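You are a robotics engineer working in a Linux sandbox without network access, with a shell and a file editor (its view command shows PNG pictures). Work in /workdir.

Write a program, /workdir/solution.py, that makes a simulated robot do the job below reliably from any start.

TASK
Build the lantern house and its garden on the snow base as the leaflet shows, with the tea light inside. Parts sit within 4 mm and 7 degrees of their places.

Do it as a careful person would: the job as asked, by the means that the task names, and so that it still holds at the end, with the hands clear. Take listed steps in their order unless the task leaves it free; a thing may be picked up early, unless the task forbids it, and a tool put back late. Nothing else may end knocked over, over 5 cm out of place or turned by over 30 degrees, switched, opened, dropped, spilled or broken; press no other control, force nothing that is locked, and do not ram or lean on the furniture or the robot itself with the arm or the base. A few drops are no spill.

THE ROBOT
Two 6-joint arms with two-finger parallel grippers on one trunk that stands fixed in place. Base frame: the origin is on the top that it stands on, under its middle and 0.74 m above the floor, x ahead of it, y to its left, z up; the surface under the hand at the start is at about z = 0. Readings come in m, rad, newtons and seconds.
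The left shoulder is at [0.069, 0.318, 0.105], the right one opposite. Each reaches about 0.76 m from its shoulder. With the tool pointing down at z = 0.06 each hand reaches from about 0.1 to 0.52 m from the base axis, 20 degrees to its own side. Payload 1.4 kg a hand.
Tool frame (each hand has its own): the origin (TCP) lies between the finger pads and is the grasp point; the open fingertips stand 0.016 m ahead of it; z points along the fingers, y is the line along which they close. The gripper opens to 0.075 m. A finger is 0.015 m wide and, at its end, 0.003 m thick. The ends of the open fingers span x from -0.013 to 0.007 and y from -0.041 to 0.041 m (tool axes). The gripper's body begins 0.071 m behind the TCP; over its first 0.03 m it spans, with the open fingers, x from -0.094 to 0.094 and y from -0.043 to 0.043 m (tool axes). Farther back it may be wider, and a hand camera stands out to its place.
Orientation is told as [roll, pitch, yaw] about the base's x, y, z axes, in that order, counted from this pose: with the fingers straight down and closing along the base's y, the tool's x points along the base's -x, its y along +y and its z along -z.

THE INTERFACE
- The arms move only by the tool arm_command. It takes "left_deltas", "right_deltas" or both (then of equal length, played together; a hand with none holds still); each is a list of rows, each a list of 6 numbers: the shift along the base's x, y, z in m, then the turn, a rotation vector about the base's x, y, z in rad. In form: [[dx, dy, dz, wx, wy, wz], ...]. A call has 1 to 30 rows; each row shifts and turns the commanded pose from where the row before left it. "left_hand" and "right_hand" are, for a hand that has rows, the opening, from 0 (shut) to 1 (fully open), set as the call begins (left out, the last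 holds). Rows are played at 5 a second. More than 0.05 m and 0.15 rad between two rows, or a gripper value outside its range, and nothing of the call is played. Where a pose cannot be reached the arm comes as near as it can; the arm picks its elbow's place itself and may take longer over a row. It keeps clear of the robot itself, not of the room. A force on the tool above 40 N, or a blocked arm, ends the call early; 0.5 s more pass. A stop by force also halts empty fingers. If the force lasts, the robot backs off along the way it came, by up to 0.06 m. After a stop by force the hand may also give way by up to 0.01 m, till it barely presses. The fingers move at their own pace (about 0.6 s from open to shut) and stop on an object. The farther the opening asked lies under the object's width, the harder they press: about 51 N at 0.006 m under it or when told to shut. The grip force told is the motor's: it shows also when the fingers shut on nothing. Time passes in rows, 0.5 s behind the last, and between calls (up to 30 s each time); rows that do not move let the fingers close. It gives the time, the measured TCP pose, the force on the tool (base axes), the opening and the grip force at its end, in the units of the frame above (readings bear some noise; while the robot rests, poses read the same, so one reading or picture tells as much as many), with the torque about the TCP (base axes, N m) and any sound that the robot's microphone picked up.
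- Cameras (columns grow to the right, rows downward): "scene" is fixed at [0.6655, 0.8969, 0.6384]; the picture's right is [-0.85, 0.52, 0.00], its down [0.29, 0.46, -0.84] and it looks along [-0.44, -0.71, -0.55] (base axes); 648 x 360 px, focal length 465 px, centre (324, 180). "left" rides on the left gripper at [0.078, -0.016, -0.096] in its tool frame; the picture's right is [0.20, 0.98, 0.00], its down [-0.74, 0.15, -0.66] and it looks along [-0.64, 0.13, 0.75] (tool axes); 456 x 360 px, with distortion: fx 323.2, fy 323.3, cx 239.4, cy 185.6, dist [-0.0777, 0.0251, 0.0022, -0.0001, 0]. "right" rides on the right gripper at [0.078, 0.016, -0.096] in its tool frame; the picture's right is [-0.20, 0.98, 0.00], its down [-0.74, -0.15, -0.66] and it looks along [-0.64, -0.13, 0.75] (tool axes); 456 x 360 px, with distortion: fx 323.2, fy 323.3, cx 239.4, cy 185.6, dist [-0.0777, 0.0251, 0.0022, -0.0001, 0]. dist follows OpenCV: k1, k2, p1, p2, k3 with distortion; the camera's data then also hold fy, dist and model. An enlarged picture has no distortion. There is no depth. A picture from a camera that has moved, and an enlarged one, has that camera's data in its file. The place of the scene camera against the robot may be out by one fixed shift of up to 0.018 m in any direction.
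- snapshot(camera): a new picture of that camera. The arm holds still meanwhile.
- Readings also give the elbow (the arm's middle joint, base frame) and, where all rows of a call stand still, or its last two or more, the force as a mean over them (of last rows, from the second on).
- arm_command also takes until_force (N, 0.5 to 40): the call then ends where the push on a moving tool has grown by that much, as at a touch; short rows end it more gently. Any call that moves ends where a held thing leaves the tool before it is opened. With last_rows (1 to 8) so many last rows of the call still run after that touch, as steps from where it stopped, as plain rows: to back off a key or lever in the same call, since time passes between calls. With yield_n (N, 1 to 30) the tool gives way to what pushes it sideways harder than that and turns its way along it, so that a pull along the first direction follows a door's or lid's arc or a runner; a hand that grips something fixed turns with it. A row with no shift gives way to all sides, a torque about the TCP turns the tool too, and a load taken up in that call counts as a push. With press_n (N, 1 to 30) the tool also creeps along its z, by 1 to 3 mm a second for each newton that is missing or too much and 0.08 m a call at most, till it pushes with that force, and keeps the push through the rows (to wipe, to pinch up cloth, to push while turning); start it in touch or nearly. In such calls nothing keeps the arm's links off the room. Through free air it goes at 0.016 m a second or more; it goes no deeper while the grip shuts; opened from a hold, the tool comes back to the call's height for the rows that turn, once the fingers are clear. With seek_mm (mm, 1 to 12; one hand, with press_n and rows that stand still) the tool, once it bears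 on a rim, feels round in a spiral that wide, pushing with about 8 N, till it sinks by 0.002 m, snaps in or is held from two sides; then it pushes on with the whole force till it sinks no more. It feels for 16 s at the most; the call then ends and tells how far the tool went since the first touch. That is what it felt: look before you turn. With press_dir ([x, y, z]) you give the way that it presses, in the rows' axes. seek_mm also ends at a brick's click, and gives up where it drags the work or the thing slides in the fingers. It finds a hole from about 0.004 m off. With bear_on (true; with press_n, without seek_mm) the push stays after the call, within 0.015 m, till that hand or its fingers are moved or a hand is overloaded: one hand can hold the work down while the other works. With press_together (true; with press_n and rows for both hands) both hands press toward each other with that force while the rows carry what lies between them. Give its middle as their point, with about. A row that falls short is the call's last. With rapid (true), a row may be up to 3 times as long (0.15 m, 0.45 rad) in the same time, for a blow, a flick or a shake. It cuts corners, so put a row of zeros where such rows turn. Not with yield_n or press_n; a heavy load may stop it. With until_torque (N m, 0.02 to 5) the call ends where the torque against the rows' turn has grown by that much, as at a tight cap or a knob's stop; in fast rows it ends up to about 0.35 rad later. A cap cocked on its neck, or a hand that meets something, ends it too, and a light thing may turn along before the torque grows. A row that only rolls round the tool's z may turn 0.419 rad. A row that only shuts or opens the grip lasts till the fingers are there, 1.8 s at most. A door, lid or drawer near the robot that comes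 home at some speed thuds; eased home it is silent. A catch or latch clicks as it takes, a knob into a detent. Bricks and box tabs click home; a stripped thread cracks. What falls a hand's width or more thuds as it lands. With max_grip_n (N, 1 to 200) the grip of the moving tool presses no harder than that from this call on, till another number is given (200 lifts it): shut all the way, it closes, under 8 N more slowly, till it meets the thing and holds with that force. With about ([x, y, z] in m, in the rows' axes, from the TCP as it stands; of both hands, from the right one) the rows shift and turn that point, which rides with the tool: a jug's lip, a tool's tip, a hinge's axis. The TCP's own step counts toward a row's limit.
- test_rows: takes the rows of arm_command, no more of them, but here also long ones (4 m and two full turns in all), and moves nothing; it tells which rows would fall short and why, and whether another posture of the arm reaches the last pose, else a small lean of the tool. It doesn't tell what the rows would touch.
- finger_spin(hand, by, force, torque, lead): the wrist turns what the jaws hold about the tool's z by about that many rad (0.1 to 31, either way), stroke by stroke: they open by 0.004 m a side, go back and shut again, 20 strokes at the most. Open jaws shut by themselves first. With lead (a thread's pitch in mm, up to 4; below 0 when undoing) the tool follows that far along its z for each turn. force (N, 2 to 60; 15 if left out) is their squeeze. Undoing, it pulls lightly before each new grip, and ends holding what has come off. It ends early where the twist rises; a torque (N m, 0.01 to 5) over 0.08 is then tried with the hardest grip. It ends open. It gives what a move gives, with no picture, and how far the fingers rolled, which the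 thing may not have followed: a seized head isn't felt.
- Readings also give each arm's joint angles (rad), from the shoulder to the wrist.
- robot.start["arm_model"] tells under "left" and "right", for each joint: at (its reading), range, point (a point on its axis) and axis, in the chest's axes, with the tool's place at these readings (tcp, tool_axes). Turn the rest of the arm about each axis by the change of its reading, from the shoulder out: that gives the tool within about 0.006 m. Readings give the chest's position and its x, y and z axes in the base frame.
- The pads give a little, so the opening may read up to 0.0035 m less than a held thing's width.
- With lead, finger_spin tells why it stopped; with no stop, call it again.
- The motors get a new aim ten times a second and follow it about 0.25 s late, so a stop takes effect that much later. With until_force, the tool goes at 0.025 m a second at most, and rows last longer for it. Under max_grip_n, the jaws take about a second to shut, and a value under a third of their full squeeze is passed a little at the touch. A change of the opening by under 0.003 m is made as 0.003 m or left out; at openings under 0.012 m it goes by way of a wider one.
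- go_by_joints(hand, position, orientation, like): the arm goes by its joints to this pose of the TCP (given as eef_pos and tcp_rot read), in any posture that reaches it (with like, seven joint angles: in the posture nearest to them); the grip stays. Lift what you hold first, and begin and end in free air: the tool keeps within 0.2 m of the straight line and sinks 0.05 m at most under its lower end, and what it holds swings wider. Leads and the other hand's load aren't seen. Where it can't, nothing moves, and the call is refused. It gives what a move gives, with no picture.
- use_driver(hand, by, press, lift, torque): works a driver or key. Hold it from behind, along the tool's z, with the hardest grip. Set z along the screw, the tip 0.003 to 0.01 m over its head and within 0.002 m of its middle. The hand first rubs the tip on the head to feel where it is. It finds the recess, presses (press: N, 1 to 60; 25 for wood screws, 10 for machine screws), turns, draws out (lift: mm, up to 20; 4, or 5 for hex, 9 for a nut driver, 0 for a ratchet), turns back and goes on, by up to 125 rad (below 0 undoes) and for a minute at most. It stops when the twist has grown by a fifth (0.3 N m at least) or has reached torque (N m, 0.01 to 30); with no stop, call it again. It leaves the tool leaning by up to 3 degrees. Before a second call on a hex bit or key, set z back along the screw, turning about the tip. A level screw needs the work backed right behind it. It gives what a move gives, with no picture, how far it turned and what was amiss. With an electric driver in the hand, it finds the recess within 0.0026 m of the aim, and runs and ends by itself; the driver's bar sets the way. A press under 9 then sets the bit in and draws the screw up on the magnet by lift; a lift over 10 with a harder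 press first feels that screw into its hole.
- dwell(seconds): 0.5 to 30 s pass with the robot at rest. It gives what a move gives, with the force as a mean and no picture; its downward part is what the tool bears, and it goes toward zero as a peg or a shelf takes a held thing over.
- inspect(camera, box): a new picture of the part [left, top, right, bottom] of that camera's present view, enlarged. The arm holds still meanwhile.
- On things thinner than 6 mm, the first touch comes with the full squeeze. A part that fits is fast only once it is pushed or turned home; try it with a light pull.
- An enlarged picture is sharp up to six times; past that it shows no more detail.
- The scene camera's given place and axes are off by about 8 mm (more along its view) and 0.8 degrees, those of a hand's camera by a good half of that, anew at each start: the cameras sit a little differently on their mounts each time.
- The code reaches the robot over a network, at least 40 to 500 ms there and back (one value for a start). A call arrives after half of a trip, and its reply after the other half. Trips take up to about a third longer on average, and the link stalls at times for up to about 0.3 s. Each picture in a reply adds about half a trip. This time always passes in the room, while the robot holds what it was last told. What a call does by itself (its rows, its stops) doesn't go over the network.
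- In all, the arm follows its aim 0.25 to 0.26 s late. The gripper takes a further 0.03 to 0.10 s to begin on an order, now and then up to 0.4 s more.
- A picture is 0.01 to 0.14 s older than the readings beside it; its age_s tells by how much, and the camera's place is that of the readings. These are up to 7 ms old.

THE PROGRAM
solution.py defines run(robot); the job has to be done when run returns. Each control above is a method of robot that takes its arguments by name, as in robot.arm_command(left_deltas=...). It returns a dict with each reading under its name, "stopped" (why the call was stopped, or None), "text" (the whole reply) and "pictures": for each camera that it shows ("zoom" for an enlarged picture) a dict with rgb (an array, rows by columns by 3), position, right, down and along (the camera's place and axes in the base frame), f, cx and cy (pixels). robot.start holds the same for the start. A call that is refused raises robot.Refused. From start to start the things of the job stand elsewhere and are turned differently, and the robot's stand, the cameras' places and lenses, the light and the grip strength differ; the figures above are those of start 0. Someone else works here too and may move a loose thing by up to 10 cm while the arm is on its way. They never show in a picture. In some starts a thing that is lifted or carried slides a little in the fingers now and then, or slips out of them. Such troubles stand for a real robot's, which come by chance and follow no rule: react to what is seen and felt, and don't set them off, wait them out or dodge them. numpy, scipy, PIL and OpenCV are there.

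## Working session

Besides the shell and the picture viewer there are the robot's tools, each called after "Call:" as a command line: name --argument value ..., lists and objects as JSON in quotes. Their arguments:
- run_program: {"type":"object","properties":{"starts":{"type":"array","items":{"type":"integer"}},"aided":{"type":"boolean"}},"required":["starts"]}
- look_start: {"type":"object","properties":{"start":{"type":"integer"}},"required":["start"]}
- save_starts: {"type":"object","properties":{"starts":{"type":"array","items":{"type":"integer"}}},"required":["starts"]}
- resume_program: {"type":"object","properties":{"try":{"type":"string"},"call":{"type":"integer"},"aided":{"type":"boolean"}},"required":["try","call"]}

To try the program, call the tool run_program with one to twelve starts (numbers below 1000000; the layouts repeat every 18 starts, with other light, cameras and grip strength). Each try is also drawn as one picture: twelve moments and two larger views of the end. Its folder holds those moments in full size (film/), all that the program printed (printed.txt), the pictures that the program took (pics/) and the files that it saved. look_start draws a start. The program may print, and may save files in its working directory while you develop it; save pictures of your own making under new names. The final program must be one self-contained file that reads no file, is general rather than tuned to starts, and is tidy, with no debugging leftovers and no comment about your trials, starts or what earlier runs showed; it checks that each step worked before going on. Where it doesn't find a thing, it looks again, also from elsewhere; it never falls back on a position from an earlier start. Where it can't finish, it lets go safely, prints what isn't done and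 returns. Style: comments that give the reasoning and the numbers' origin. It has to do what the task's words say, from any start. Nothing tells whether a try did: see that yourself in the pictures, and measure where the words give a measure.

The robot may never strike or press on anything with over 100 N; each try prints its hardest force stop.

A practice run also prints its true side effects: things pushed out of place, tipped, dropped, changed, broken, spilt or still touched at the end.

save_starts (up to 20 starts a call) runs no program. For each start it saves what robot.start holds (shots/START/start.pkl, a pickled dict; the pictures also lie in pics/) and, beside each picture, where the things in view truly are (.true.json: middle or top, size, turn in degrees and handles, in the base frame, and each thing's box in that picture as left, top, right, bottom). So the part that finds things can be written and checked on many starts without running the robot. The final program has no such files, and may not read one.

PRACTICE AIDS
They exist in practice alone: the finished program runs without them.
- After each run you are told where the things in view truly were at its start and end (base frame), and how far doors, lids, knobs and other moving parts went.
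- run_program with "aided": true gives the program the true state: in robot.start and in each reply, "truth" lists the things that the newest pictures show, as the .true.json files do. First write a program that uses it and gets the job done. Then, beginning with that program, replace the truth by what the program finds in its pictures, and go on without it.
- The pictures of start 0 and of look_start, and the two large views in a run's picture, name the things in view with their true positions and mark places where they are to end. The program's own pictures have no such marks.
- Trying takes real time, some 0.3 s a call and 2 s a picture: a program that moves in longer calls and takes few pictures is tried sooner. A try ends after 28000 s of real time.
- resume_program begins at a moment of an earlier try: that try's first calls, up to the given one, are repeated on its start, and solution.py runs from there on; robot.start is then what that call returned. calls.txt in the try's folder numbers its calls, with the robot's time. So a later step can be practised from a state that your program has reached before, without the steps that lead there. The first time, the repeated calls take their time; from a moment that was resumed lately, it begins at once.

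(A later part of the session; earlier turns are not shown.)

```bash
cd /workdir && cat src/g_plan.py src/h_scene.py
```

```text
# ---------------------------------------------------------------- keeping clear

CEILING = 0.125                                          # no loose thing is taller, so a hand above it is safe from moved ones
TRAVEL_GAP = 0.02
JOINT_LEVER = np.array([0.35, 0.4, 0.3, 0.2, 0.18, 0.1])  # about how far the hand moves with a radian of each joint
FOOT = Body(block(72, 200, 12), rod(45, 0, 150))
MAST = Body(rod(50, 0, 90), rod(42, 0, 700, at=spot(0, 0, 60) @ turn(1, -0.29)))
WALL = Body(block(2400, 400, 1200))
# The cameras cannot look behind the robot, where walls and shelves may stand; the arms stay out of there.
UNSEEN = [(WALL, spot(-430, 0, 0, 90), 0)] + [(WALL, spot(x, s * y, 0), 0) for s in (1, -1) for x, y in ((-1250, 630), (0, 960))]


def foot_pose(hand):
    return pose(p=arm_foot(hand) * [1, 1, 0])


def gaps(arm, q, obstacles, gap, load=None):
    """For each posture, the least gap to the table, the obstacles and the arm's own links, and its lowest height."""
    centres, radii = arm.balls(q, gap, load)
    low = (centres[..., 2] - radii)[:, 2:].min(1)         # the first two balls belong to the shoulder
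    hand, hand_radii = centres[:, LINK_COUNT - 3:], radii[LINK_COUNT - 3:]
    result = [clearance(centres, radii, obstacles), clearance(hand, hand_radii, [(FOOT, foot_pose(arm.hand), 0)])]
    upper = apply(inv(link_frames(arm.hand, q)[0]), hand)
    upper[..., 2] -= np.clip(upper[..., 2], 0, UPPER_ARM)
    return np.min(result + [(norm(upper) - hand_radii).min(1) - 0.05, low + 5 * MM], 0), low


def dense(corners, spacing=0.006):
    """Postures close together on the straight lines between these."""
    lengths = np.r_[0, np.cumsum(norm(np.diff(corners, axis=0) * JOINT_LEVER))]
    at = np.linspace(0, lengths[-1], int(lengths[-1] / spacing) + 2)
    return np.stack([np.interp(at, lengths, joint) for joint in np.transpose(corners)], 1)


def paced(hand, path, strides=0.04):
    """Rows along a dense path that move the hand by `strides` at most, and less at its start and end."""
    T = forward(hand, path)
    steps = step_between(T[:-1], T[1:])
    lengths = np.maximum(norm(steps[:, :3]), 0.3 * norm(steps[:, 3:])) + 1e-9
    gone = np.cumsum(lengths)
    strides = np.minimum(strides, 0.008 + 0.5 * np.minimum(gone, gone[-1] - gone))
    rows = np.r_[0, np.cumsum(lengths / strides)]
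    at = np.linspace(0, rows[-1], int(rows[-1]) + 2)[1:]
    return np.stack([np.interp(at, rows, joint) for joint in path.T], 1)


def lifted(arm, q, count):
    """Postures above this one. The wrist cannot point straight down high up, so they also lean outward and draw in."""
    T = forward(arm.hand, q)
    out = unit((place_of(T) - arm_foot(arm.hand)) * [1, 1, 0])
    rise, lean, draw = RANDOM.uniform([0.015, -0.3, -0.3], [0.2, 1, 1], (count, 3)).T
    lean, draw = (np.maximum(x, 0)[:, None] * rise[:, None] for x in (lean, draw))
    q, room = arm.reach(stepped(T, np.c_[rise[:, None] * EZ - draw * out, 5 * lean * np.cross(out, EZ)]))
    return q[room > 0.03]


def route(arm, start, goal, obstacles, gap, load=None):
    """Rows of joint angles from start to goal, or None. Away from both ends they keep a wide gap and stay high."""
    ends = np.array([start, goal])
    end_poses, (end_gaps, end_lows) = forward(arm.hand, ends), gaps(arm, ends, obstacles, gap, load)
    least_room = min(0.03, joint_room(ends).min() - 0.01)

    def leeway(q):
        """The gap at each posture, or -1 where it is too small or the hand too low."""
        apart = step_between(end_poses[:, None], forward(arm.hand, q))
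        turned_by = 0.05 * norm(apart[..., 3:])
        needed = (end_gaps[:, None] - 2 * MM + 0.1 * (norm(apart[..., :3]) + turned_by)).min(0)
        floor = (end_lows[:, None] - 0.012 + 1.2 * norm(apart[..., :2]) + turned_by).min(0)
        have, low = gaps(arm, q, obstacles, gap, load)
        free = (have >= np.minimum(needed, TRAVEL_GAP)) & (low >= np.minimum(floor, CEILING)) & (joint_room(q) > least_room)
        return np.where(free, np.maximum(have, 0), -1)

    for spread in (0.1, 0.3, 0.6):
        above = np.vstack([ends, lifted(arm, start, 50), lifted(arm, goal, 50)])
        a, b = RANDOM.choice(above, (2, 100))
        nodes = np.vstack([above[2:], a + RANDOM.random((100, 1)) * (b - a) + RANDOM.normal(0, spread, (100, 6))])
        nodes = np.vstack([ends, nodes[leeway(nodes) >= 0]])
        lengths, checked = cdist(nodes * JOINT_LEVER, nodes * JOINT_LEVER) + 0.01, set()
        for _ in range(150):
            following = dijkstra(lengths, indices=1, return_predecessors=True)[1]
            chain = [0]
            while following[chain[-1]] >= 0:
                chain.append(following[chain[-1]])
            if chain[-1] != 1:
                break
            for i, j in zip(chain, chain[1:]):
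                if (i, j) not in checked and leeway(dense(nodes[[i, j]], 0.012)).min() < 0:
                    lengths[i, j] = lengths[j, i] = np.inf
                    lengths[[i, j]] *= 1.03                  # other ways through these two are less likely to be free too
                    lengths[:, [i, j]] *= 1.03
                    break
                checked.add((i, j))
            else:
                path = dense(nodes[chain])
                return paced(arm.hand, path, np.clip(1.2 * leeway(path)[1:], 0.01, 0.04))


# ---------------------------------------------------------------- where to look from

def views(arm, points, obstacles, distances, gap, load=None, count=3000):
    """Free postures above the ceiling that look at some of the points, and which points each of them shows."""
    azimuth, roll, tilt, distance, offset = RANDOM.uniform([0, 0, 0, distances[0], 0], [2 * np.pi, 2 * np.pi, 1, distances[1], 0.3], (count, 5)).T
    cameras = (pose(p=RANDOM.choice(points, count)) @ turn(2, azimuth) @ turn(1, np.pi - tilt) @ turn(2, roll)
               @ shift(z=-distance) @ turn(0, -offset))
    q, room = arm.reach(cameras @ inv(arm.mount))
    q, cameras = q[room > 0.1][:500], cameras[room > 0.1][:500]
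    have, low = gaps(arm, q, obstacles, gap, load)
    free = (have > TRAVEL_GAP) & (low > CEILING + arm.doubt)
    q, seen = q[free], apply(inv(cameras[free]), points)
    margin = cv2.dilate(np.pad(arm.blind(gap)[1:-1, 1:-1], 1, constant_values=1), np.ones((21, 21), np.uint8))
    return q, (sample(margin, arm.lens.pixels(seen), outside=1) < 0.01) & (norm(seen) < 1.5 * distances[1])


# ---------------------------------------------------------------- finding the things

# Joint angles after the first. Surveying, the camera looks down from 0.49 m and the hand stays within 0.21 m of the foot.
SURVEYING = [-0.70, 1.62, 1.44, 1.05, 1.85]
PARKED = [-0.25, 0.75, 0.35, 1.57, 0.0]
SWEEP_END, SWEEP_STEP = 40 * DEG, 35 * DEG
# Big and plain things come first, so that they are not mistaken for the small ones.
SEARCH_ORDER = ("base", "rack", "garden block", "roof", "red gable", "left wall", "right wall", "white gable", "tall tree",
                "small tree", "tea light", "snowman", "chimney", "star", "fence", "hat")


class Scene:
    """What is known of the table, and the looks that find it out."""

    def __init__(self, robot):
        self.arms = [Arm(robot, hand) for hand in HANDS]
        self.things = kit()
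        self.base, self.leaflet = self.things["base"], self.things["leaflet"]
        self.shots, self.sightings = [], []
        self.parking = {arm: np.r_[max(arm.q[0], 0), PARKED] for arm in self.arms}
        for arm in self.arms:
            self.sightings += Shot(arm, robot.start["pictures"][arm.hand]).sight_fingers()

    def other(self, arm):
        return self.arms[arm is self.arms[0]]

    def bodies(self, but=()):
        return [(t.body, t.pose, 0) for t in self.things.values() if t.found and t not in but]

    def borne(self, thing):
        """What the thing bears, and where each is in its frame."""
        direct = {t: t.on_host for t in self.things.values() if t.host is thing}
        return {**direct, **{top: T @ on for t, T in direct.items() for top, on in self.borne(t).items()}}

    def whole(self, thing):
        """The shape of the thing with what it bears."""
        pieces = [piece for t, T in self.borne(thing).items() for piece in t.body.pieces_at(T)]
        return Body(*thing.body.pieces, *pieces) if pieces else thing.body

    def obstacles(self, arm, but=()):
        """Everything that this arm must keep clear of. The room's wall is right behind the leaflet."""
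        other = self.other(arm)
        fixed = [(MAST, np.eye(4), 0), (FOOT, foot_pose(other.hand), 0), *UNSEEN, *other.as_obstacles(0.015)]
        if self.leaflet.found:
            fixed.append((WALL, self.leaflet.pose @ spot(0, 290, 0), 0))
        return [(body, T, margin + arm.doubt) for body, T, margin in fixed + self.bodies([arm.load, *but])]

    def travel(self, arm, goal, but=(), rest=1):
        rows = route(arm, arm.q, goal, self.obstacles(arm, but), arm.gap, arm.cargo())
        if rows is None:
            raise Trouble(f"the {arm.hand} arm finds no free way")
        arm.play(rows, rest)

    def park(self, arm):
        if np.abs(arm.q - self.parking[arm]).max() > 0.15:
            self.travel(arm, self.parking[arm], rest=0)

    def look(self, arm):
        shot = arm.look()
        fixed = [(MAST, np.eye(4))] + [(FOOT, foot_pose(hand)) for hand in HANDS]
        lumps = [apply(T, lump) for body, T in fixed for lump in body.lumps]
        shot.robot_lumps = lumps + arm.lumps() + self.other(arm).lumps()
        self.shots.append(shot)
        return shot

    def look_from(self, arm, postures, rest=2):
        """Take a picture from the first of these postures that the arm can get to."""
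        self.park(self.other(arm))
        for q in postures[:3]:
            try:
                self.travel(arm, q, rest=rest)
                return self.look(arm)
            except Trouble:
                pass

    def first_sweep(self):
        """Nothing is known yet, so each arm draws in over its foot and only turns from there towards the middle."""
        for arm in self.arms:
            q = arm.q
            rise = inverse(arm.hand, stepped(arm.pose, np.r_[0.03 * EZ, turn(2, -SIDE[arm.hand] * q[0])[:3, :3] @ EY * -0.12]))[0]
            arm.play(paced(arm.hand, dense([q, rise, [q[0], -0.5, 1.6, 1.3, *q[4:]], [q[0], *SURVEYING]])))
        for arm in self.arms:
            start = arm.q[0]
            for swing in np.linspace(start, SWEEP_END, int(np.ceil((SWEEP_END - start) / SWEEP_STEP)) + 1):
                arm.play(paced(arm.hand, dense([arm.q, [swing, *SURVEYING]])), rest=2)
                self.look(arm)
            arm.play(paced(arm.hand, dense([arm.q, [self.parking[arm][0], *SURVEYING], self.parking[arm]])), rest=0)

    def within_reach(self, poses):
        x, y, z = place_of(poses).T
        return (x > -0.15) & (np.hypot(x - arm_foot("left")[0], np.maximum(np.abs(y) - arm_foot("left")[1], 0)) < 0.68)

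    def sight_base(self, shot):
        """Find the base in one picture, however the camera may point, and keep what that tells about the arm."""
        def possible(T):
            near = norm(place_of(T) - place_of(self.base.pose)) < 0.12 if self.base.found else self.within_reach(T)
            return near & (np.abs(T[:, 2, 3]) < 0.06) & (tilt_of(T) < 0.15)

        poses = refine([shot], self.base, guesses([shot], self.base.body, self.base.rests, 3000), possible, 0.07, 3)[0]
        starts = [T @ guise for T in poses for guise in self.base.guises] + [self.base.pose] * self.base.found
        fits = [Fit(self.base.body, T, [shot], [0.03] * 3 + [0.1] * 3, shot.pose, (16, 10, 7, 6, 4, 3, 2)) for T in starts]
        fit = max(fits, key=Fit.merit, default=None)
        if fit and fit.support > 0.75 and fit.count > 170:
            self.sightings.append(Sighting(shot.arm, shot, fit, inverse(shot.arm.hand, shot.reading)[0]))
            self.base.pose = calibrate(self.arms, self.sightings, self.base.pose if self.base.found else fit.pose)
            for each in self.shots:
                each.locate()

    def sighted(self, arm):
        return [s.q for s in self.sightings if s.arm is arm and s.q is not None]

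    def calibrate_arm(self, arm, wanted=4):
        """Look at the base from postures that differ as much as may be."""
        wanted += len(self.sighted(arm))
        for _ in range(8):
            points = apply(self.base.pose, self.base.body.skin[self.base.body.skin[:, 1, 2] > 0.5, 0][::3])
            q, shown = views(arm, points, self.obstacles(arm), (0.22, 0.55), arm.gap, count=20000)
            novelty = cdist(q, np.reshape(self.sighted(arm) + [arm.q], (-1, 6))).min(1)
            shot = self.look_from(arm, q[np.argsort(-np.minimum(shown.mean(1), 0.7) * 6 - np.minimum(novelty, 2))])
            if shot:
                self.sight_base(shot)
            if len(self.sighted(arm)) >= wanted:
                arm.doubt = 0
                return

    def search(self, thing, shots, near=None):
        """The likeliest pose of a thing that rests on the table, with what it bears, and how well the pictures bear it out."""
        def possible(T):
            return self.within_reach(T) if near is None else norm((place_of(T) - place_of(near))[:, :2]) < thing.body.radius + 0.03

        borne = self.borne(thing)
        for shot in shots:
            shot.known = shot.table.copy()
            shot.explain(shot.robot_lumps, (BLACK, SLATE, WHITE))
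            for t in self.things.values():
                if t.found and t is not thing and t not in borne:
                    shot.explain([apply(t.pose, lump) for lump in t.body.lumps], None if t.printed else t.body.paints)
        sought = Thing(thing.name, self.whole(thing), guises=2) if borne else thing
        poses = refine(shots, sought, guesses(shots, sought.body, sought.rests, 3000), possible, keep=3)[0]
        if len(sought.guises) == 2 > len(sought.turns):
            poses = (poses[:2, None] @ sought.guises).reshape(-1, 4, 4)
        best = None, 0
        for T in poses:
            fit = Fit(sought.body, T, shots, [0.02, 0.02, 0.002, 0.01, 0.01, 0.2], reaches=(8, 6, 4, 3), obstacles=self.bodies([thing, *borne]))
            score = fit.support * agreement(shots, sought.body, fit.pose[None], 0.1 * sought.body.radius)[0]
            if score > best[1]:
                best = fit.pose, score
        return best

    def look_at(self, thing, T, arms=None, towards=None, side=np.zeros(3)):
        """A close, slanting picture of the thing if it has pose T.

        If it may be, it is taken from the thing's given side, and by a short way from the posture `towards`."""
        points = apply(T, thing.body.skin[::len(thing.body.skin) // 40 + 1, 0])
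        distances = np.array([0.17, 0.27]) + 1.3 * thing.body.radius
        options = []
        for arm in arms or self.arms:
            q, shown = views(arm, points, self.obstacles(arm), distances, arm.gap, arm.cargo(), count=8000)
            eyes = place_of(forward(arm.hand, q) @ arm.mount)
            for k, eye in enumerate(eyes):
                shown[k] &= ~hidden(eye, points, self.bodies([thing, *self.borne(thing), arm.load]))
            way = norm((q - (arm.q if towards is None else towards)) * JOINT_LEVER)
            sight = unit(eyes - points.mean(0))
            prices = way + 2 * np.abs(sight[:, 2] - 0.8) - 2 * shown.mean(1) - 2 * sight @ T[:3, :3] @ side + bool(arm.load)
            options += [(price, arm, posture) for price, posture in zip(prices, q)]
        for _, arm, posture in sorted(options, key=lambda option: option[0])[:4]:
            shot = self.look_from(arm, [posture])
            if shot:
                return shot

    def find(self, thing, first):
        """Search the pictures from number `first` on, and make sure of the best guess from near by."""
        T, score = self.search(thing, self.shots[first:])
        shot = score > 0.02 and self.look_at(thing, T)
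        if shot:
            T0, s0 = T, score
            T, score = self.search(thing, [shot], T)
            print("find", thing.name, round(s0, 2), round(score, 2), T is not None and (place_of(T) - place_of(T0)).round(3))
            if score > 0.12:
                thing.put(None, T)
        return thing.found

    def take_stock(self, first):
        """Find all that is missing, in the pictures from number `first` on and in as many more as it takes."""
        for attempt in range(12):
            missing = [self.things[name] for name in SEARCH_ORDER if self.things[name].on_host is None]
            if not missing:
                return
            if not any([self.find(thing, first) for thing in missing]):
                points = self.table_points()
                if missing[0].last_place is not None:
                    points = points[norm(points - missing[0].last_place) < 0.15 + 0.05 * attempt]
                self.look_around(points, self.shots[first:])
        raise Trouble(f"the {missing[0].name} is nowhere to be seen")

    def survey(self):
        self.first_sweep()
        for shot in self.shots:
            self.sight_base(shot)
        if not self.base.found:
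            raise Trouble("the base is nowhere to be seen")
        self.leaflet.pose = self.search(self.leaflet, [shot for shot in self.shots if self.sighted(shot.arm)])[0]
        for arm in self.arms:
            self.calibrate_arm(arm)
        self.take_stock(0)

    def track(self, thing, shot, usual, most, frame=None, body=None):
        """Fit a thing near where it is thought to be, and tell whether it is there.

        It is off by about `usual` unless the picture is clearly explained better with `most`. Both are mm and degrees,
        about the thing's foot unless a frame is given."""
        frame = pose(p=place_of(thing.pose)) if frame is None else frame
        body, others = body or thing.body, self.bodies([thing, *self.borne(thing)] if body else [thing])
        best = None
        for doubt, count in ((usual, 3), (most, 9)):
            doubt = np.array(doubt) * np.repeat([MM, DEG], 3)
            starts = frame @ stepped(np.eye(4), doubt * RANDOM.normal(size=(count, 6))) @ inv(frame) @ thing.pose
            fit = max((Fit(body, thing.pose, [shot], doubt, frame, (8, 6, 4, 3, 2), others, T) for T in (thing.pose, *starts)), key=Fit.merit)
            if best is None or fit.merit() > 1.2 * best.merit():
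                best, wide = fit, best is not None
            if best.support > 0.85:
                break
        fit = best
        d = step_between(np.eye(4), inv(frame) @ fit.pose @ inv(thing.pose) @ frame)
        print("   track", thing.name, "WIDE" * wide, round(fit.support, 2), fit.count, (d[:3] / MM).round(1), (d[3:] / DEG).round(1))
        shot.fits = getattr(shot, "fits", []) + [(thing.name, fit.pose, fit.support)]
        if best.support > 0.4 and best.count > 15:
            thing.pose = best.pose
            return True
        return False

    def table_points(self):
        """Places on the table, within reach, where a loose thing could stand."""
        x, y = combinations(np.arange(-0.1, 0.72, 0.03), np.arange(-0.69, 0.7, 0.03))
        points = np.stack([x, y, 0.02 + 0 * x], 1)
        walls = UNSEEN + [(WALL, self.leaflet.pose @ spot(0, 290, 0), 0), (MAST, np.eye(4), 0)]
        walls.append((WALL, self.leaflet.pose @ spot(0, 600, 0), 0))
        return points[self.within_reach(pose(p=points)) & (clearance(points[:, None], np.zeros(1), walls) > 0.02)]

    def look_around(self, points, shots, distances=(0.3, 0.45)):
        """Take the picture that shows most of those points that the shots show least."""
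        wanted = np.ones(len(points))
        for shot in shots:
            eye = place_of(shot.pose)
            shown = shot.shows(shot.pixels(points)) & ~hidden(eye, points + 0.01 * EZ, self.bodies())
            wanted *= 1 - shown * np.clip(1.3 - norm(points - eye), 0, 0.8)
        options = []
        for arm in self.arms:
            q, shown = views(arm, points, self.obstacles(arm), distances, arm.gap, arm.cargo(), count=10000)
            gain = (shown @ wanted) * (1 if self.shots[-1].arm is arm else 0.8)
            if len(q) and not arm.doubt:
                options.append((gain.max(), arm, q[np.argsort(-gain)]))
        for _, arm, postures in sorted(options, key=lambda option: -option[0]):
            shot = self.look_from(arm, postures)
            if shot:
                return shot
```

```bash
cd /workdir && cat src/i_grasp.py src/j_job.py; for f in dev/common.py dev/e7.py dev/blob.py dev/build.sh dev/lg.py dev/jl.py dev/tr.py dev/sh.py dev/lib.py; do echo "#### $f"; cat $f; done
```

```text
# ---------------------------------------------------------------- how to hold a part

LEANS = np.arange(-100, 101, 5) * DEG                    # about the closing line; below 0 the camera sinks
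SPARE = 0.012                                            # the fingers open this much wider than the part
BACK = 0.05                                              # the hand comes in, and leaves, along the fingers from this far
HOVER = 0.018                                            # a part is carried to and from this height over its seat


def shortfall(value, least, enough):
    """A price that is nil from `enough` on, 1 at `least` and endless below."""
    return np.where(value < least, np.inf, np.clip((enough - value) / (enough - least), 0, 1) ** 2)


def eased(arm, tools, most):
    """These poses, leant outward by up to `most` where the wrist would otherwise be near its stop."""
    axis = np.cross(unit((place_of(tools) - arm_foot(arm.hand)) * [1, 1, 0]), EZ)
    options = np.stack([stepped(tools, np.concatenate([0 * axis, share * most * axis], -1)) for share in (0, 0.3, 0.6, 1)])
    best = np.minimum(arm.reach(options)[1], 0.15).argmax(0)
    return np.take_along_axis(options, np.array(best)[None, ..., None, None], 0)[0]


def backed(arm, tools, share=1.0):
    return eased(arm, tools @ shift(z=-share * BACK), share * 0.25)


def raised(arm, tools, thing, aside=np.zeros(3)):
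    return eased(arm, pose(p=aside + (thing.depth + HOVER) * EZ) @ tools, 0.1)


class Holds:
    """The ways in which an arm can hold a thing: tool poses in the thing's frame, by grip and lean, and by turn."""

    def __init__(self, arm, thing):
        self.arm, self.thing = arm, thing
        frames, self.widths, tips, price = (np.repeat(x, len(LEANS), 0) for x in zip(*thing.grips))
        leans = np.tile(LEANS, len(thing.grips))
        self.tools = thing.guises @ (frames @ turn(1, leans) @ FINGERS_DOWN @ pose(p=tips[:, None] * EZ - FINGERTIP))[:, None]
        self.prices = np.zeros(self.tools.shape[:2])
        for k, width in enumerate(self.widths):
            balls = tool_balls(arm.hand, width + 2 * MM)
            free = clearance(apply(self.tools[k], balls[:, :3]), balls[:, 3], [(thing.body, np.eye(4), 0)])
            foot = place_of(inv(self.tools[k, 0] @ arm.mount))
            self.prices[k] = price[k] + shortfall(free, 0.3 * MM, 0.6 * MM) + (np.arctan2(norm(foot[:2]), foot[2]) / 0.5) ** 2

    def prices_at(self, T, obstacles, aside=np.zeros(3)):
        return station_prices(self.arm, self.thing, T, T @ self.tools, self.widths, self.prices, obstacles, aside)


def station_prices(arm, thing, T, tools, widths, prices, obstacles, aside):
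    """Add to these prices what it costs to take the thing from pose T with each tool pose, or to leave it there."""
    reach = norm((place_of(tools) - arm_foot(arm.hand))[..., :2])
    prices = prices + (np.pi - tilt_of(tools)) ** 2 + (reach / 0.55) ** 4
    rooms, free = np.ones_like(prices), np.ones_like(prices)
    itself = [(thing.body, T, -4 * MM)]
    for way, more in ((lambda x: x, []), (lambda x: shift(z=thing.depth + 3 * MM) @ x, []),
                      (lambda x: raised(arm, x, thing, aside), []), (lambda x: backed(arm, x, 0.5), itself),
                      (lambda x: backed(arm, x), itself)):
        for width in np.unique(widths):
            k = np.nonzero(np.isfinite(prices) & (rooms > 0.04) & (free > 2 * MM) & (widths == width)[:, None])
            if len(k[0]):
                q, room = arm.reach(way(tools[k]))
                rooms[k] = np.minimum(rooms[k], room)
                free[k] = np.minimum(free[k], np.minimum(*gaps(arm, q, obstacles + more, width + SPARE)))
    return prices + 3 * shortfall(rooms, 0.04, 0.3) + 4 * shortfall(free, 2 * MM, 0.01)


def turning_price(turned_by):
    """What it costs to leave a thing turned so far from how it should stand: it has to be taken once more."""
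    angle = np.abs(yaw_of(turned_by))
    return np.where(angle > 1e-3, 8 + 3 * angle, 0)


# ---------------------------------------------------------------- building

# A chamfer of 1.2 mm leads a tab or peg in, and both the hand's landing and the sight of the seat are good to about
# 0.7 mm. So a part is dabbed onto its seat, each time where the opening is now likeliest to be, till it sinks.
SPOTS = np.stack(combinations(*[np.linspace(-4, 4, 21) * MM] * 2, [0]), 1)
LEAD_IN, SIGHT = 1.2 * MM, 1.1 * MM
DAB_HEIGHT, DAB_DEPTH = 4 * MM, 7 * MM                   # the arm gives 2 mm a newton, so a dab that misses presses with 3 N
FRONT = -EY


class Job(Scene):
    def aside(self, thing):
        return thing.goal_host.pose[:3, :3] @ thing.aside

    def plan(self, thing, arms):
        """The cheapest arm and hold (tool pose in the thing, width) that serve both to take the thing and to seat it."""
        best = np.inf, None, None, None
        for arm in arms:
            holds, obstacles = Holds(arm, thing), self.obstacles(arm, [thing])
            leaving = holds.prices_at(thing.goal, obstacles, self.aside(thing))
            if len(thing.turns) > 1:
                leaving = leaving.min(1, keepdims=True)
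            elif len(thing.guises) > 1:
                leaving = np.min([np.roll(leaving, k, 1) + turning_price(thing.guises[k]) for k in range(ROUND)], 0)
            prices = holds.prices_at(thing.pose, obstacles) + leaving
            k = np.unravel_index(prices.argmin(), prices.shape)
            if prices[k] < best[0]:
                best = prices[k], arm, holds.tools[k], holds.widths[k[0]]
                info = k[0] // len(LEANS), round(LEANS[k[0] % len(LEANS)] / DEG)
        if best[1] is None:
            raise Trouble(f"no hold on the {thing.name}")
        print("  plan", best[1].hand, round(best[0], 1), info)
        return best[1:]

    def sight_host(self, host, shot, frame=None):
        """Make sure of something that lies flat on the table and bears others."""
        body = None if host is self.base else self.whole(host)
        if not self.track(host, shot, [3, 3, 1.5, 0.3, 0.3, 0.7], [10, 10, 2, 0.4, 0.4, 4], frame, body):
            host.lose()
            raise Trouble(f"the {host.name} is not where it was")

    def sight(self, thing, shot, again=False):
        """Make sure of a thing that is to be taken."""
        if not shot:
            raise Trouble(f"there is no view of the {thing.name}")
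        if thing.host and not again:
            self.sight_host(thing.host.host or thing.host, shot)
        usual = [1.5, 1.5, 1, 0.5, 0.5, 1] if again else [3, 3, 1.5, 0.7, 0.7, 3]
        if not self.track(thing, shot, usual, [6, 6, 2, 4, 4, 10]):
            thing.lose()
            raise Trouble(f"the {thing.name} is not where it was")

    def sight_face(self, thing, arms=None):
        """Find which way a thing looks whose outline is the same all round, by looking from its likeliest front."""
        shots = []
        for _ in range(4):
            shots.append(self.look_at(thing, thing.pose, arms, side=FRONT))
            self.sight(thing, shots[-1])
            doubt, others = [2 * MM] * 3 + [1 * DEG, 1 * DEG, 15 * DEG], self.bodies([thing])
            fits = [Fit(thing.body, T, shots[-1:], doubt, T, (4, 3, 2), others) for T in thing.pose @ thing.guises]
            best = max(fits, key=Fit.merit)
            rivals = [fit.merit() for fit in fits if dot(fit.pose[:3, 1], best.pose[:3, 1]) < 0.9]
            print("   face", round(yaw_of(best.pose) / DEG), round(best.merit()), round(max(rivals)), round(np.median(rivals)))
            thing.pose = best.pose
            if best.merit() > 1.1 * max(rivals):
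                return

    def take(self, thing):
        if len(thing.turns) < len(thing.guises) and thing.host is not thing.goal_host:
            self.sight_face(thing)
        arm, hold, width = self.plan(thing, self.arms)
        self.sight(thing, self.look_at(thing, thing.pose, [arm], arm.reach(backed(arm, thing.pose @ hold))[0]))
        arm, hold, width = self.plan(thing, [arm])
        arm.set_gap(width + SPARE, 1)
        planned = thing.pose @ hold
        self.travel(arm, arm.reach(backed(arm, planned))[0], rest=2)
        self.sight(thing, self.look(arm), again=True)
        tool = thing.pose @ hold
        if norm(place_of(tool) - place_of(planned)) > 5 * MM:
            raise Trouble(f"the {thing.name} has moved")
        arm.follow([backed(arm, tool, share) for share in (1, 0.8, 0.6, 0.45, 0.3, 0.2, 0.1, 0.05)], 0.004)
        arm.settle(tool, FINGERTIP, 1.3 * MM)
        off = step_between(np.eye(4), inv(tool) @ arm.pose)
        arm.set_gap(0, 4)
        print("  grip", (off * np.repeat([1 / MM, 1 / DEG], 3)).round(1), "gap", round(arm.gap / MM, 1), width / MM)
        if not arm.holds(width):
            self.let_go(arm, width)
            raise Trouble(f"the fingers missed the {thing.name}")
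        thing.host, thing.on_host = arm, inv(hold @ stepped(np.eye(4), off * [1, 0, 1, 0, 1, 0]))
        arm.load, arm.load_width = thing, width
        arm.follow([shift(z=thing.depth + 3 * MM) @ tool, *line(shift(z=thing.depth + 3 * MM) @ tool, raised(arm, tool, thing), 0.008, 0.04)], 0.004)

    def let_go(self, arm, width):
        """Open the fingers where they are, and draw them back."""
        arm.relax()
        tool = arm.pose
        arm.set_gap(width + SPARE, 3)
        if arm.load:
            arm.load.put(arm.load.goal_host, arm.load.pose)
            arm.load = None
        arm.follow([backed(arm, tool, share) for share in (0.1, 0.2, 0.3, 0.45, 0.6, 0.8, 1, 1)])

    def sight_seat(self, thing, shot, first=False):
        """See where the seat is and, if the thing is held, how it sits in the fingers."""
        self.sight_host(self.base, shot, pose(p=place_of(thing.goal)))
        if thing.goal_host is not self.base:
            self.track(thing.goal_host, shot, [0.7, 0.7, 0.5, 0.7, 0.7, 0.7], [2, 2, 1.5, 3, 3, 2])
        if thing.host is shot.arm:
            usual = [1.5, 0.5, 1.5, 1, 1.5, 0.5] if first else [0.4, 0.3, 0.4, 0.3, 0.4, 0.3]
            self.track(thing, shot, usual, [4, 1, 4, 2, 7, 2], shot.arm.pose)

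    def seating(self, arm, thing):
        """The pose in which the held thing is best left on its seat."""
        options = thing.turns if len(thing.turns) > 1 else thing.guises
        prices = turning_price(options) * (len(thing.turns) == 1)
        lenient = [(body, T, margin - 3 * MM) for body, T, margin in self.obstacles(arm)]
        prices = station_prices(arm, thing, thing.goal, (thing.goal @ options @ inv(thing.on_host))[None],
                                np.array([arm.load_width]), prices, lenient, self.aside(thing))[0]
        if not np.isfinite(prices.min()):
            raise Trouble(f"the {thing.name} cannot be seated as it is held")
        return options[prices.argmin()]

    def seat(self, arm, thing):
        guise = self.seating(arm, thing)

        def tool(foot):
            """The tool pose that puts the thing's foot at this place, counted from the middle of the seat's mouth."""
            return thing.goal @ pose(p=foot + thing.depth * EZ) @ guise @ inv(thing.on_host)

        def foot():
            return place_of(inv(thing.goal) @ thing.pose) - thing.depth * EZ

        for attempt in range(3):
            above = raised(arm, tool(-thing.depth * EZ), thing, self.aside(thing))
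            if attempt and norm(place_of(above) - place_of(arm.pose)) < 8 * MM:
                break
            self.travel(arm, arm.reach(above)[0], rest=2)
            self.sight_seat(thing, self.look(arm), not attempt)
        mark(self, "over " + thing.name)
        odds = np.exp(-norm(SPOTS) / SIGHT)
        smoothing = np.exp(-(cdist(SPOTS, SPOTS) / LEAD_IN) ** 2)
        for dab in range(24):
            pivot = place_of(thing.on_host)
            if dab % 6 == 0:
                arm.follow([tool(DAB_HEIGHT * EZ)], 0.004)
                arm.settle(tool(DAB_HEIGHT * EZ), pivot, 1.2 * MM)
                self.sight_seat(thing, self.look(arm))
                odds = odds ** 0.7
            aim = SPOTS[(smoothing @ odds).argmax()]
            heights = np.r_[[DAB_HEIGHT] * 5, np.linspace(DAB_HEIGHT, -DAB_DEPTH, 8)[1:], [-DAB_DEPTH] * 6]
            arm.follow(rocking(tool(aim + heights[:, None] * EZ), pivot, [14, 11, 8, 4] + [0] * 6 + [12, 14, 12, 10, 8, 4, 0, 0]), 0.004)
            landed = foot()
            print("   dab", (aim[:2] / MM).round(1), (landed / MM).round(1), arm.force)
            if landed[2] < -0.45 * DAB_DEPTH:
                heights = np.minimum(np.linspace(landed[2], -thing.depth - 4 * MM, 5)[[1, 2, 3] + [4] * 6], -DAB_DEPTH)
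                arm.follow(rocking(tool(landed * [1, 1, 0] + heights[:, None] * EZ), pivot, [10, 12, 14, 14, 12, 9, 5, 0, 0]), 0.004)
                self.sight_seat(thing, self.look(arm))
                print("   home", (foot() / MM + thing.depth / MM * EZ).round(1), arm.force)
                if norm(foot() + thing.depth * EZ) < 3.5 * MM:
                    return self.let_go(arm, arm.load_width)
                arm.follow([tool(landed * [1, 1, 0] + DAB_HEIGHT * EZ)], 0.003)
            odds *= 1 - 0.8 * np.exp(-(norm(SPOTS - landed * [1, 1, 0]) / LEAD_IN) ** 4)
            arm.trim[:3] += 0.5 * thing.goal[:3, :3] @ ((aim - landed) * [1, 1, 0])
        arm.follow([tool(DAB_HEIGHT * EZ), tool(HOVER * EZ)], 0.004)
        raise Trouble(f"the {thing.name} does not go in")

    def sits(self, thing, shot):
        """Whether the picture shows the thing in its place, with a margin against the 4 mm and 7 degrees allowed."""
        self.sight_seat(thing, shot)
        seen = self.track(thing, shot, [1, 1, 1, 1, 1, 1], [3, 3, 4, 4, 4, 5])
        miss = thing.miss()
        print("   sits", seen, (miss * np.repeat([1 / MM, 1 / DEG], 3)).round(1))
        return seen and norm(miss[:3]) < 3 * MM and norm(miss[3:]) < 5 * DEG

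    def install(self, thing):
        for _ in range(8):
            try:
                self.take_stock(len(self.shots) - 1)
                if thing.host not in self.arms:
                    self.take(thing)
                arm = thing.host
                self.seat(arm, thing)
                if len(thing.turns) < len(thing.guises):
                    self.sight_face(thing)
                if self.sits(thing, self.shots[-1] if len(thing.turns) < len(thing.guises) else self.look(arm)):
                    return
                shot = self.look_at(thing, thing.pose)
                if shot and self.sits(thing, shot):
                    return
            except Trouble as trouble:
                print(f"{trouble}; trying again")
                for arm in self.arms:
                    if arm.load and not arm.holds(arm.load_width):
                        arm.load.lose()
                        arm.load = None
        raise Trouble(f"the {thing.name} is not in its place")

    def build(self):
        if not self.base.found:
            self.survey()
        for thing in self.things.values():
            if thing.grips and thing.host is not thing.goal_host:
                mark(self, thing.name)
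                self.install(thing)
                self.robot.judge(self, thing)
        for arm in self.arms:
            self.park(arm)
#### dev/common.py


import pickle, time, traceback
np.set_printoptions(precision=4,suppress=True,linewidth=170,legacy='1.25')
NAMES={'snow base':'base','battery tea light':'tea light','red door gable':'red gable','white back gable':'white gable','picket fence':'fence','grey roof':'roof','orange chimney':'chimney','tall fir tree':'tall tree','small fir tree':'small tree','wooden snowman':'snowman','star post':'star','black top hat':'hat','garden block':'garden block','wall block':'rack','lantern house leaflet':'leaflet','side wall':'wall'}
def pack(s): return (s.rgb.astype(np.uint8),s.lens.focal,s.lens.centre,s.lens.distortion,s.pose,s.blind.astype(np.uint8),s.arm.hand,s.q,s.gap,s.reading,getattr(s,'fits',[]))
class Spy:
    def __init__(s,robot): s.r=robot;s.start=robot.start;s.Refused=robot.Refused;s.truth={};s.n=0;s.log=[];s.note(robot.start)
    def note(s,r):
        for x in r.get('truth',[]):
            k=NAMES.get(x['name'],x['name'])
            s.truth[k]=[y for y in r['truth'] if y['name']==x['name']]
    def brief(s): return [l for l in s.last['text'].splitlines() if not l.startswith(('left','right','time','chest'))]
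    def judge(s,sc,thing):
        try:
            b=s.truth['base'][0];B=standing(*b['centre'][:2],0,b['yaw']*DEG);G=B@inv(sc.base.pose)@thing.goal
            g=apply(G,(thing.body.middle*[0,0,1])[None])[0]
            x=min(s.truth['wall' if 'wall' in thing.name else thing.name],key=lambda x:norm(x['centre']-g))
            print('  TRUE',((x['centre']-g)@B[:3,:3]/MM).round(),'foot',x['foot_top_z'][0],'tilt',x['tilt'],'yaw',round(wrap(x['yaw']*DEG-yaw_of(G))/DEG),'base',b['centre'][:2],b['yaw'])
        except KeyError: pass
    def __getattr__(s,k):
        def f(**kw):
            r=getattr(s.r,k)(**kw);s.note(r);s.last=r;s.n+=1
            s.log.append((k,kw,{a:b for a,b in r.items() if a!='pictures'}))
            if k=='arm_command' and 'seek_mm' not in kw and (r['stopped'] or 'reach' in r['text']):print('  !',s.n,r['stopped'],[l[:200] for l in r['text'].splitlines() if 'reach' in l])
            return r
        return f
import base64,zlib
def state_of(sc):
    name=lambda h:None if h is None else getattr(h,'name',None) or h.hand
    arms=[{k:(v.__dict__ if k=='lens' else name(v) if k=='load' else v) for k,v in a.__dict__.items() if k!='robot'} for a in sc.arms]
    things={k:(name(t.host),t.on_host) for k,t in sc.things.items()}
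    return copy.deepcopy(dict(arms=arms,things=things,parking=[sc.parking[a] for a in sc.arms],n=sc.robot.n,truth=sc.robot.truth,extra={k:v for k,v in sc.__dict__.items() if k in('notes',)}))
def restore(cls,robot,d):
    sc=cls.__new__(cls);sc.robot=robot;sc.things=kit();sc.base,sc.leaflet=sc.things['base'],sc.things['leaflet'];sc.shots,sc.sightings,sc.arms=[],[],[]
    for x in d['arms']:
        a=Arm.__new__(Arm);a.__dict__.update(x);a.robot=robot;a.lens=Lens.__new__(Lens);a.lens.__dict__.update(x['lens']);a.load=x['load'] and sc.things[x['load']];a.load_width=x.get('load_width',0.005);sc.arms.append(a)
    by={**sc.things,**{a.hand:a for a in sc.arms},None:None}
    for k,(h,T) in d['things'].items(): sc.things[k].host,sc.things[k].on_host=by[h],T
    sc.parking=dict(zip(sc.arms,d['parking']));robot.n=d['n'];robot.truth=d['truth'];sc.__dict__.update(d['extra'])
    return sc
MARKS={}
def mark(sc,label):
    MARKS[label]=state_of(sc);print('# mark',label,sc.robot.n)
def unblob(b): return pickle.loads(zlib.decompress(base64.b64decode(b)))
def harness(robot,body):
    robot=Spy(robot);t=time.process_time()
    if 'BLOB' in globals(): sc=restore(Job,robot,unblob(BLOB))
    else: sc=Job(robot);sc.robot=robot
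    n0=robot.n
    try: body(sc)
    except Trouble as e: print('TROUBLE',e)
    except Exception: print(traceback.format_exc()[-700:])
    print('cpu',round(time.process_time()-t),'calls',robot.n,'pics',len(sc.shots))
    pickle.dump(([pack(s) for s in sc.shots],[('none',{},{})]*n0+robot.log,{k:t.pose for k,t in sc.things.items() if t.found},[(a.errors,a.nominal_mount) for a in sc.arms]),open('out.pkl','wb'))
    pickle.dump(MARKS,open('marks.pkl','wb'))
#### dev/e7.py
def run(robot): harness(robot,Job.build)
#### dev/blob.py
# blob.py run label -> /tmp/blob.py ; prints the call number
import sys,pickle,zlib,base64
d=pickle.load(open(f'/workdir/runs/{sys.argv[1]}/marks.pkl','rb'))[sys.argv[2]]
open('/tmp/blob.py','w').write('BLOB=%r\n'%base64.b64encode(zlib.compress(pickle.dumps(d))).decode());print('call',d['n'])
#### dev/build.sh
#!/bin/bash
cd /workdir; cat src/*.py "$@" > solution.py; python -c "import ast;ast.parse(open('/workdir/solution.py').read())"; wc -l solution.py
#### dev/lg.py
from lib import *
d=sys.argv[1];a,b=int(sys.argv[2]),int(sys.argv[3])
shots,log,P,E=pickle.load(open(f'/workdir/runs/{d}/out.pkl','rb'))
for i,(k,kw,r) in enumerate(log[a-1:b],a):
    if k!='arm_command': print(i,k);continue
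    h=[x for x in HANDS if x+'_deltas' in kw][0];D=np.array(kw[h+'_deltas'])
    print(i,h[0],len(D),(D[:,:3].sum(0)/MM).round(1),{x:y for x,y in kw.items() if 'deltas' not in x},'->',(np.array(r[h+'_eef_pos'])/MM).round(1),r[h+'_wrist_force'],round(r[h+'_finger_gap']/MM,1))
#### dev/jl.py
from lib import *
d=sys.argv[1];h=sys.argv[2];a,b=int(sys.argv[3]),int(sys.argv[4])
shots,log,P,E=pickle.load(open(f'/workdir/runs/{d}/out.pkl','rb'))
n=int(d.split('start')[1]);st=pickle.load(open(f'/workdir/shots/{n}/start.pkl','rb'))
def rd(r): return pose(Rotation.from_euler('xyz',r[h+'_tcp_rot']).as_matrix(),r[h+'_eef_pos'])@FINGERS_DOWN
C=rd(st);qc0=qr0=inverse(h,C)[0]
for i,(k,kw,r) in enumerate(log,1):
    if h+'_deltas' not in kw: continue
    for row in kw[h+'_deltas']: C=stepped(C,row)
    qc,qr=inverse(h,C)[0],inverse(h,rd(r))[0]
    f=lambda x:' '.join(f'{v*1e3:5.0f}' for v in x)
    if a<=i<=b: print(f'{i:3d} dc',f(np.clip(qc-qc0,-.999,.999)),'| dr',f(np.clip(qr-qr0,-.999,.999)),'| lag',f(qc-qr))
    qc0,qr0=qc,qr
#### dev/tr.py
from lib import *
d=sys.argv[1]
shots,log,P,E=pickle.load(open(f'/workdir/runs/{d}/out.pkl','rb'))
last={}
for i,(k,kw,r) in enumerate(log,1):
    for t in r.get('truth',[]):
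        n=NAMES.get(t['name'],t['name'])
        if n not in sys.argv[2:]:continue
        v=(t['centre'],t['yaw'],t['tilt'])
        if v not in last.setdefault(n,[]): print(i,k,n,v);last[n].append(v)
#### dev/sh.py
from lib import *
# show shots with their fits: sh.py run idx...
d=sys.argv[1];shots,log,P,E=pickle.load(open(f'/workdir/runs/{d}/out.pkl','rb'));K=kit();ims=[]
calls=[i for i,x in enumerate(log,1) if x[0]=='snapshot']
for c in sys.argv[2:]:
    x=shots[calls.index(int(c))];p=repic(x);im=gam(p.rgb,0.75).copy()
    for n,T,s in x[10]: overlay(p,K[n].body,T,s=1,im=im,col=(255,0,255) if n!='base' else (0,0,255))
    cv2.putText(im,c,(4,16),0,0.5,(255,255,0),1);ims.append(im)
grid(ims,3)
#### dev/lib.py
import sys,pickle,time,glob,os
for _f in sorted(glob.glob('/workdir/src/*.py')): exec(compile(open(_f).read(),_f,'exec'))
sys.path.insert(0,'/workdir/dev')
from v import grid,gam
from layouts import layout
np.set_printoptions(precision=4,suppress=True,linewidth=170)
cam_T=camera_pose
def overlay(pic,body,T,obs=(),s=2,g=0.7,im=None,col=(255,0,255)):
    if im is None: im=cv2.resize(gam(pic.rgb,g),None,fx=s,fy=s,interpolation=cv2.INTER_CUBIC)
    o=Outline(pic,body,T,obs,2);px,cr=o.pixels,o.creases
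    for p,c in zip(px,cr): cv2.circle(im,tuple(np.round(((p+.5)*s-.5)*16).astype(int)),12,(0,255,255) if c else col,-1,cv2.LINE_AA,4)
    return im
NAMES={'snow base':'base','battery tea light':'tea light','red door gable':'red gable','white back gable':'white gable','picket fence':'fence','grey roof':'roof','orange chimney':'chimney','tall fir tree':'tall tree','small fir tree':'small tree','wooden snowman':'snowman','star post':'star','black top hat':'hat','garden block':'garden block','wall block':'rack','lantern house leaflet':'leaflet'}
def true_poses(L):
    P={NAMES[t['name']]:standing(*t['centre'][:2],t['foot_top_z'][0],t['yaw']*DEG) for t in L if t['name'] in NAMES}
    if 'rack' not in P: P['rack']=P['white gable']@spot(0,-105,-6.5)
    for n,y in RACK_SLOTS.items():
        if n not in P: P[n]=P['rack']@spot(0,y,6.5)
    if 'leaflet' not in P: P['leaflet']=standing(0.645,P['base'][1,3],0,-np.pi/2)
    return P
def repic(x):
    rgb,f,c,d,T,bl=x[:6];p=Picture(dict(rgb=rgb,f=f[0],fy=f[1],cx=c[0],cy=c[1],dist=d),pose(rot(rotvec(T[:3,:3])),T[:3,3]));p.blind=bl.astype(np.float32);return p
```

```bash
cd /workdir; ls runs; ls dev
```

```text
002_start0
003_start11
003_start12
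003_start26
003_start8
004_start2
005_start13
006_start15
006_start17
007_start14
007_start8
008_start0
008_start1
008_start3
008_start5
009_start0
009_start11
009_start2
009_start5
010_start0
010_start1
010_start2
010_start3
010_start4
010_start5
010_start6
010_start7
010_start8
011_start10
011_start11
011_start12
011_start13
011_start14
011_start15
011_start16
011_start17
011_start9
012_start1
013_start1
014_start1
015_start0
016_start0
017_start0
018_start1
019_start1
020_start1
021_start1
022_start1
a3.py
a4.py
a5.py
a6.py
a7.py
blob.py
build.sh
c1.py
common.py
core0.py
d1.py
d2.py
d3.py
draw_layouts.py
e1.py
e2.py
e3.py
e4.py
e5.py
e6.py
e7.py
e8.py
e9.py
exp_common.py
fake.py
jl.py
kin0.py
layouts.py
leaf.py
lg.py
lib.py
m1.py
m2.py
m3.py
m4.py
m5.py
off.py
old_solution_e5.py
p1.py
parts.py
r1.py
s1.py
s2.py
sh.py
shapes0.py
t1.py
t2.py
t3.py
t4.py
t5.py
t6.py
t7.py
tr.py
v.py
vlib.py
xlib.py
```

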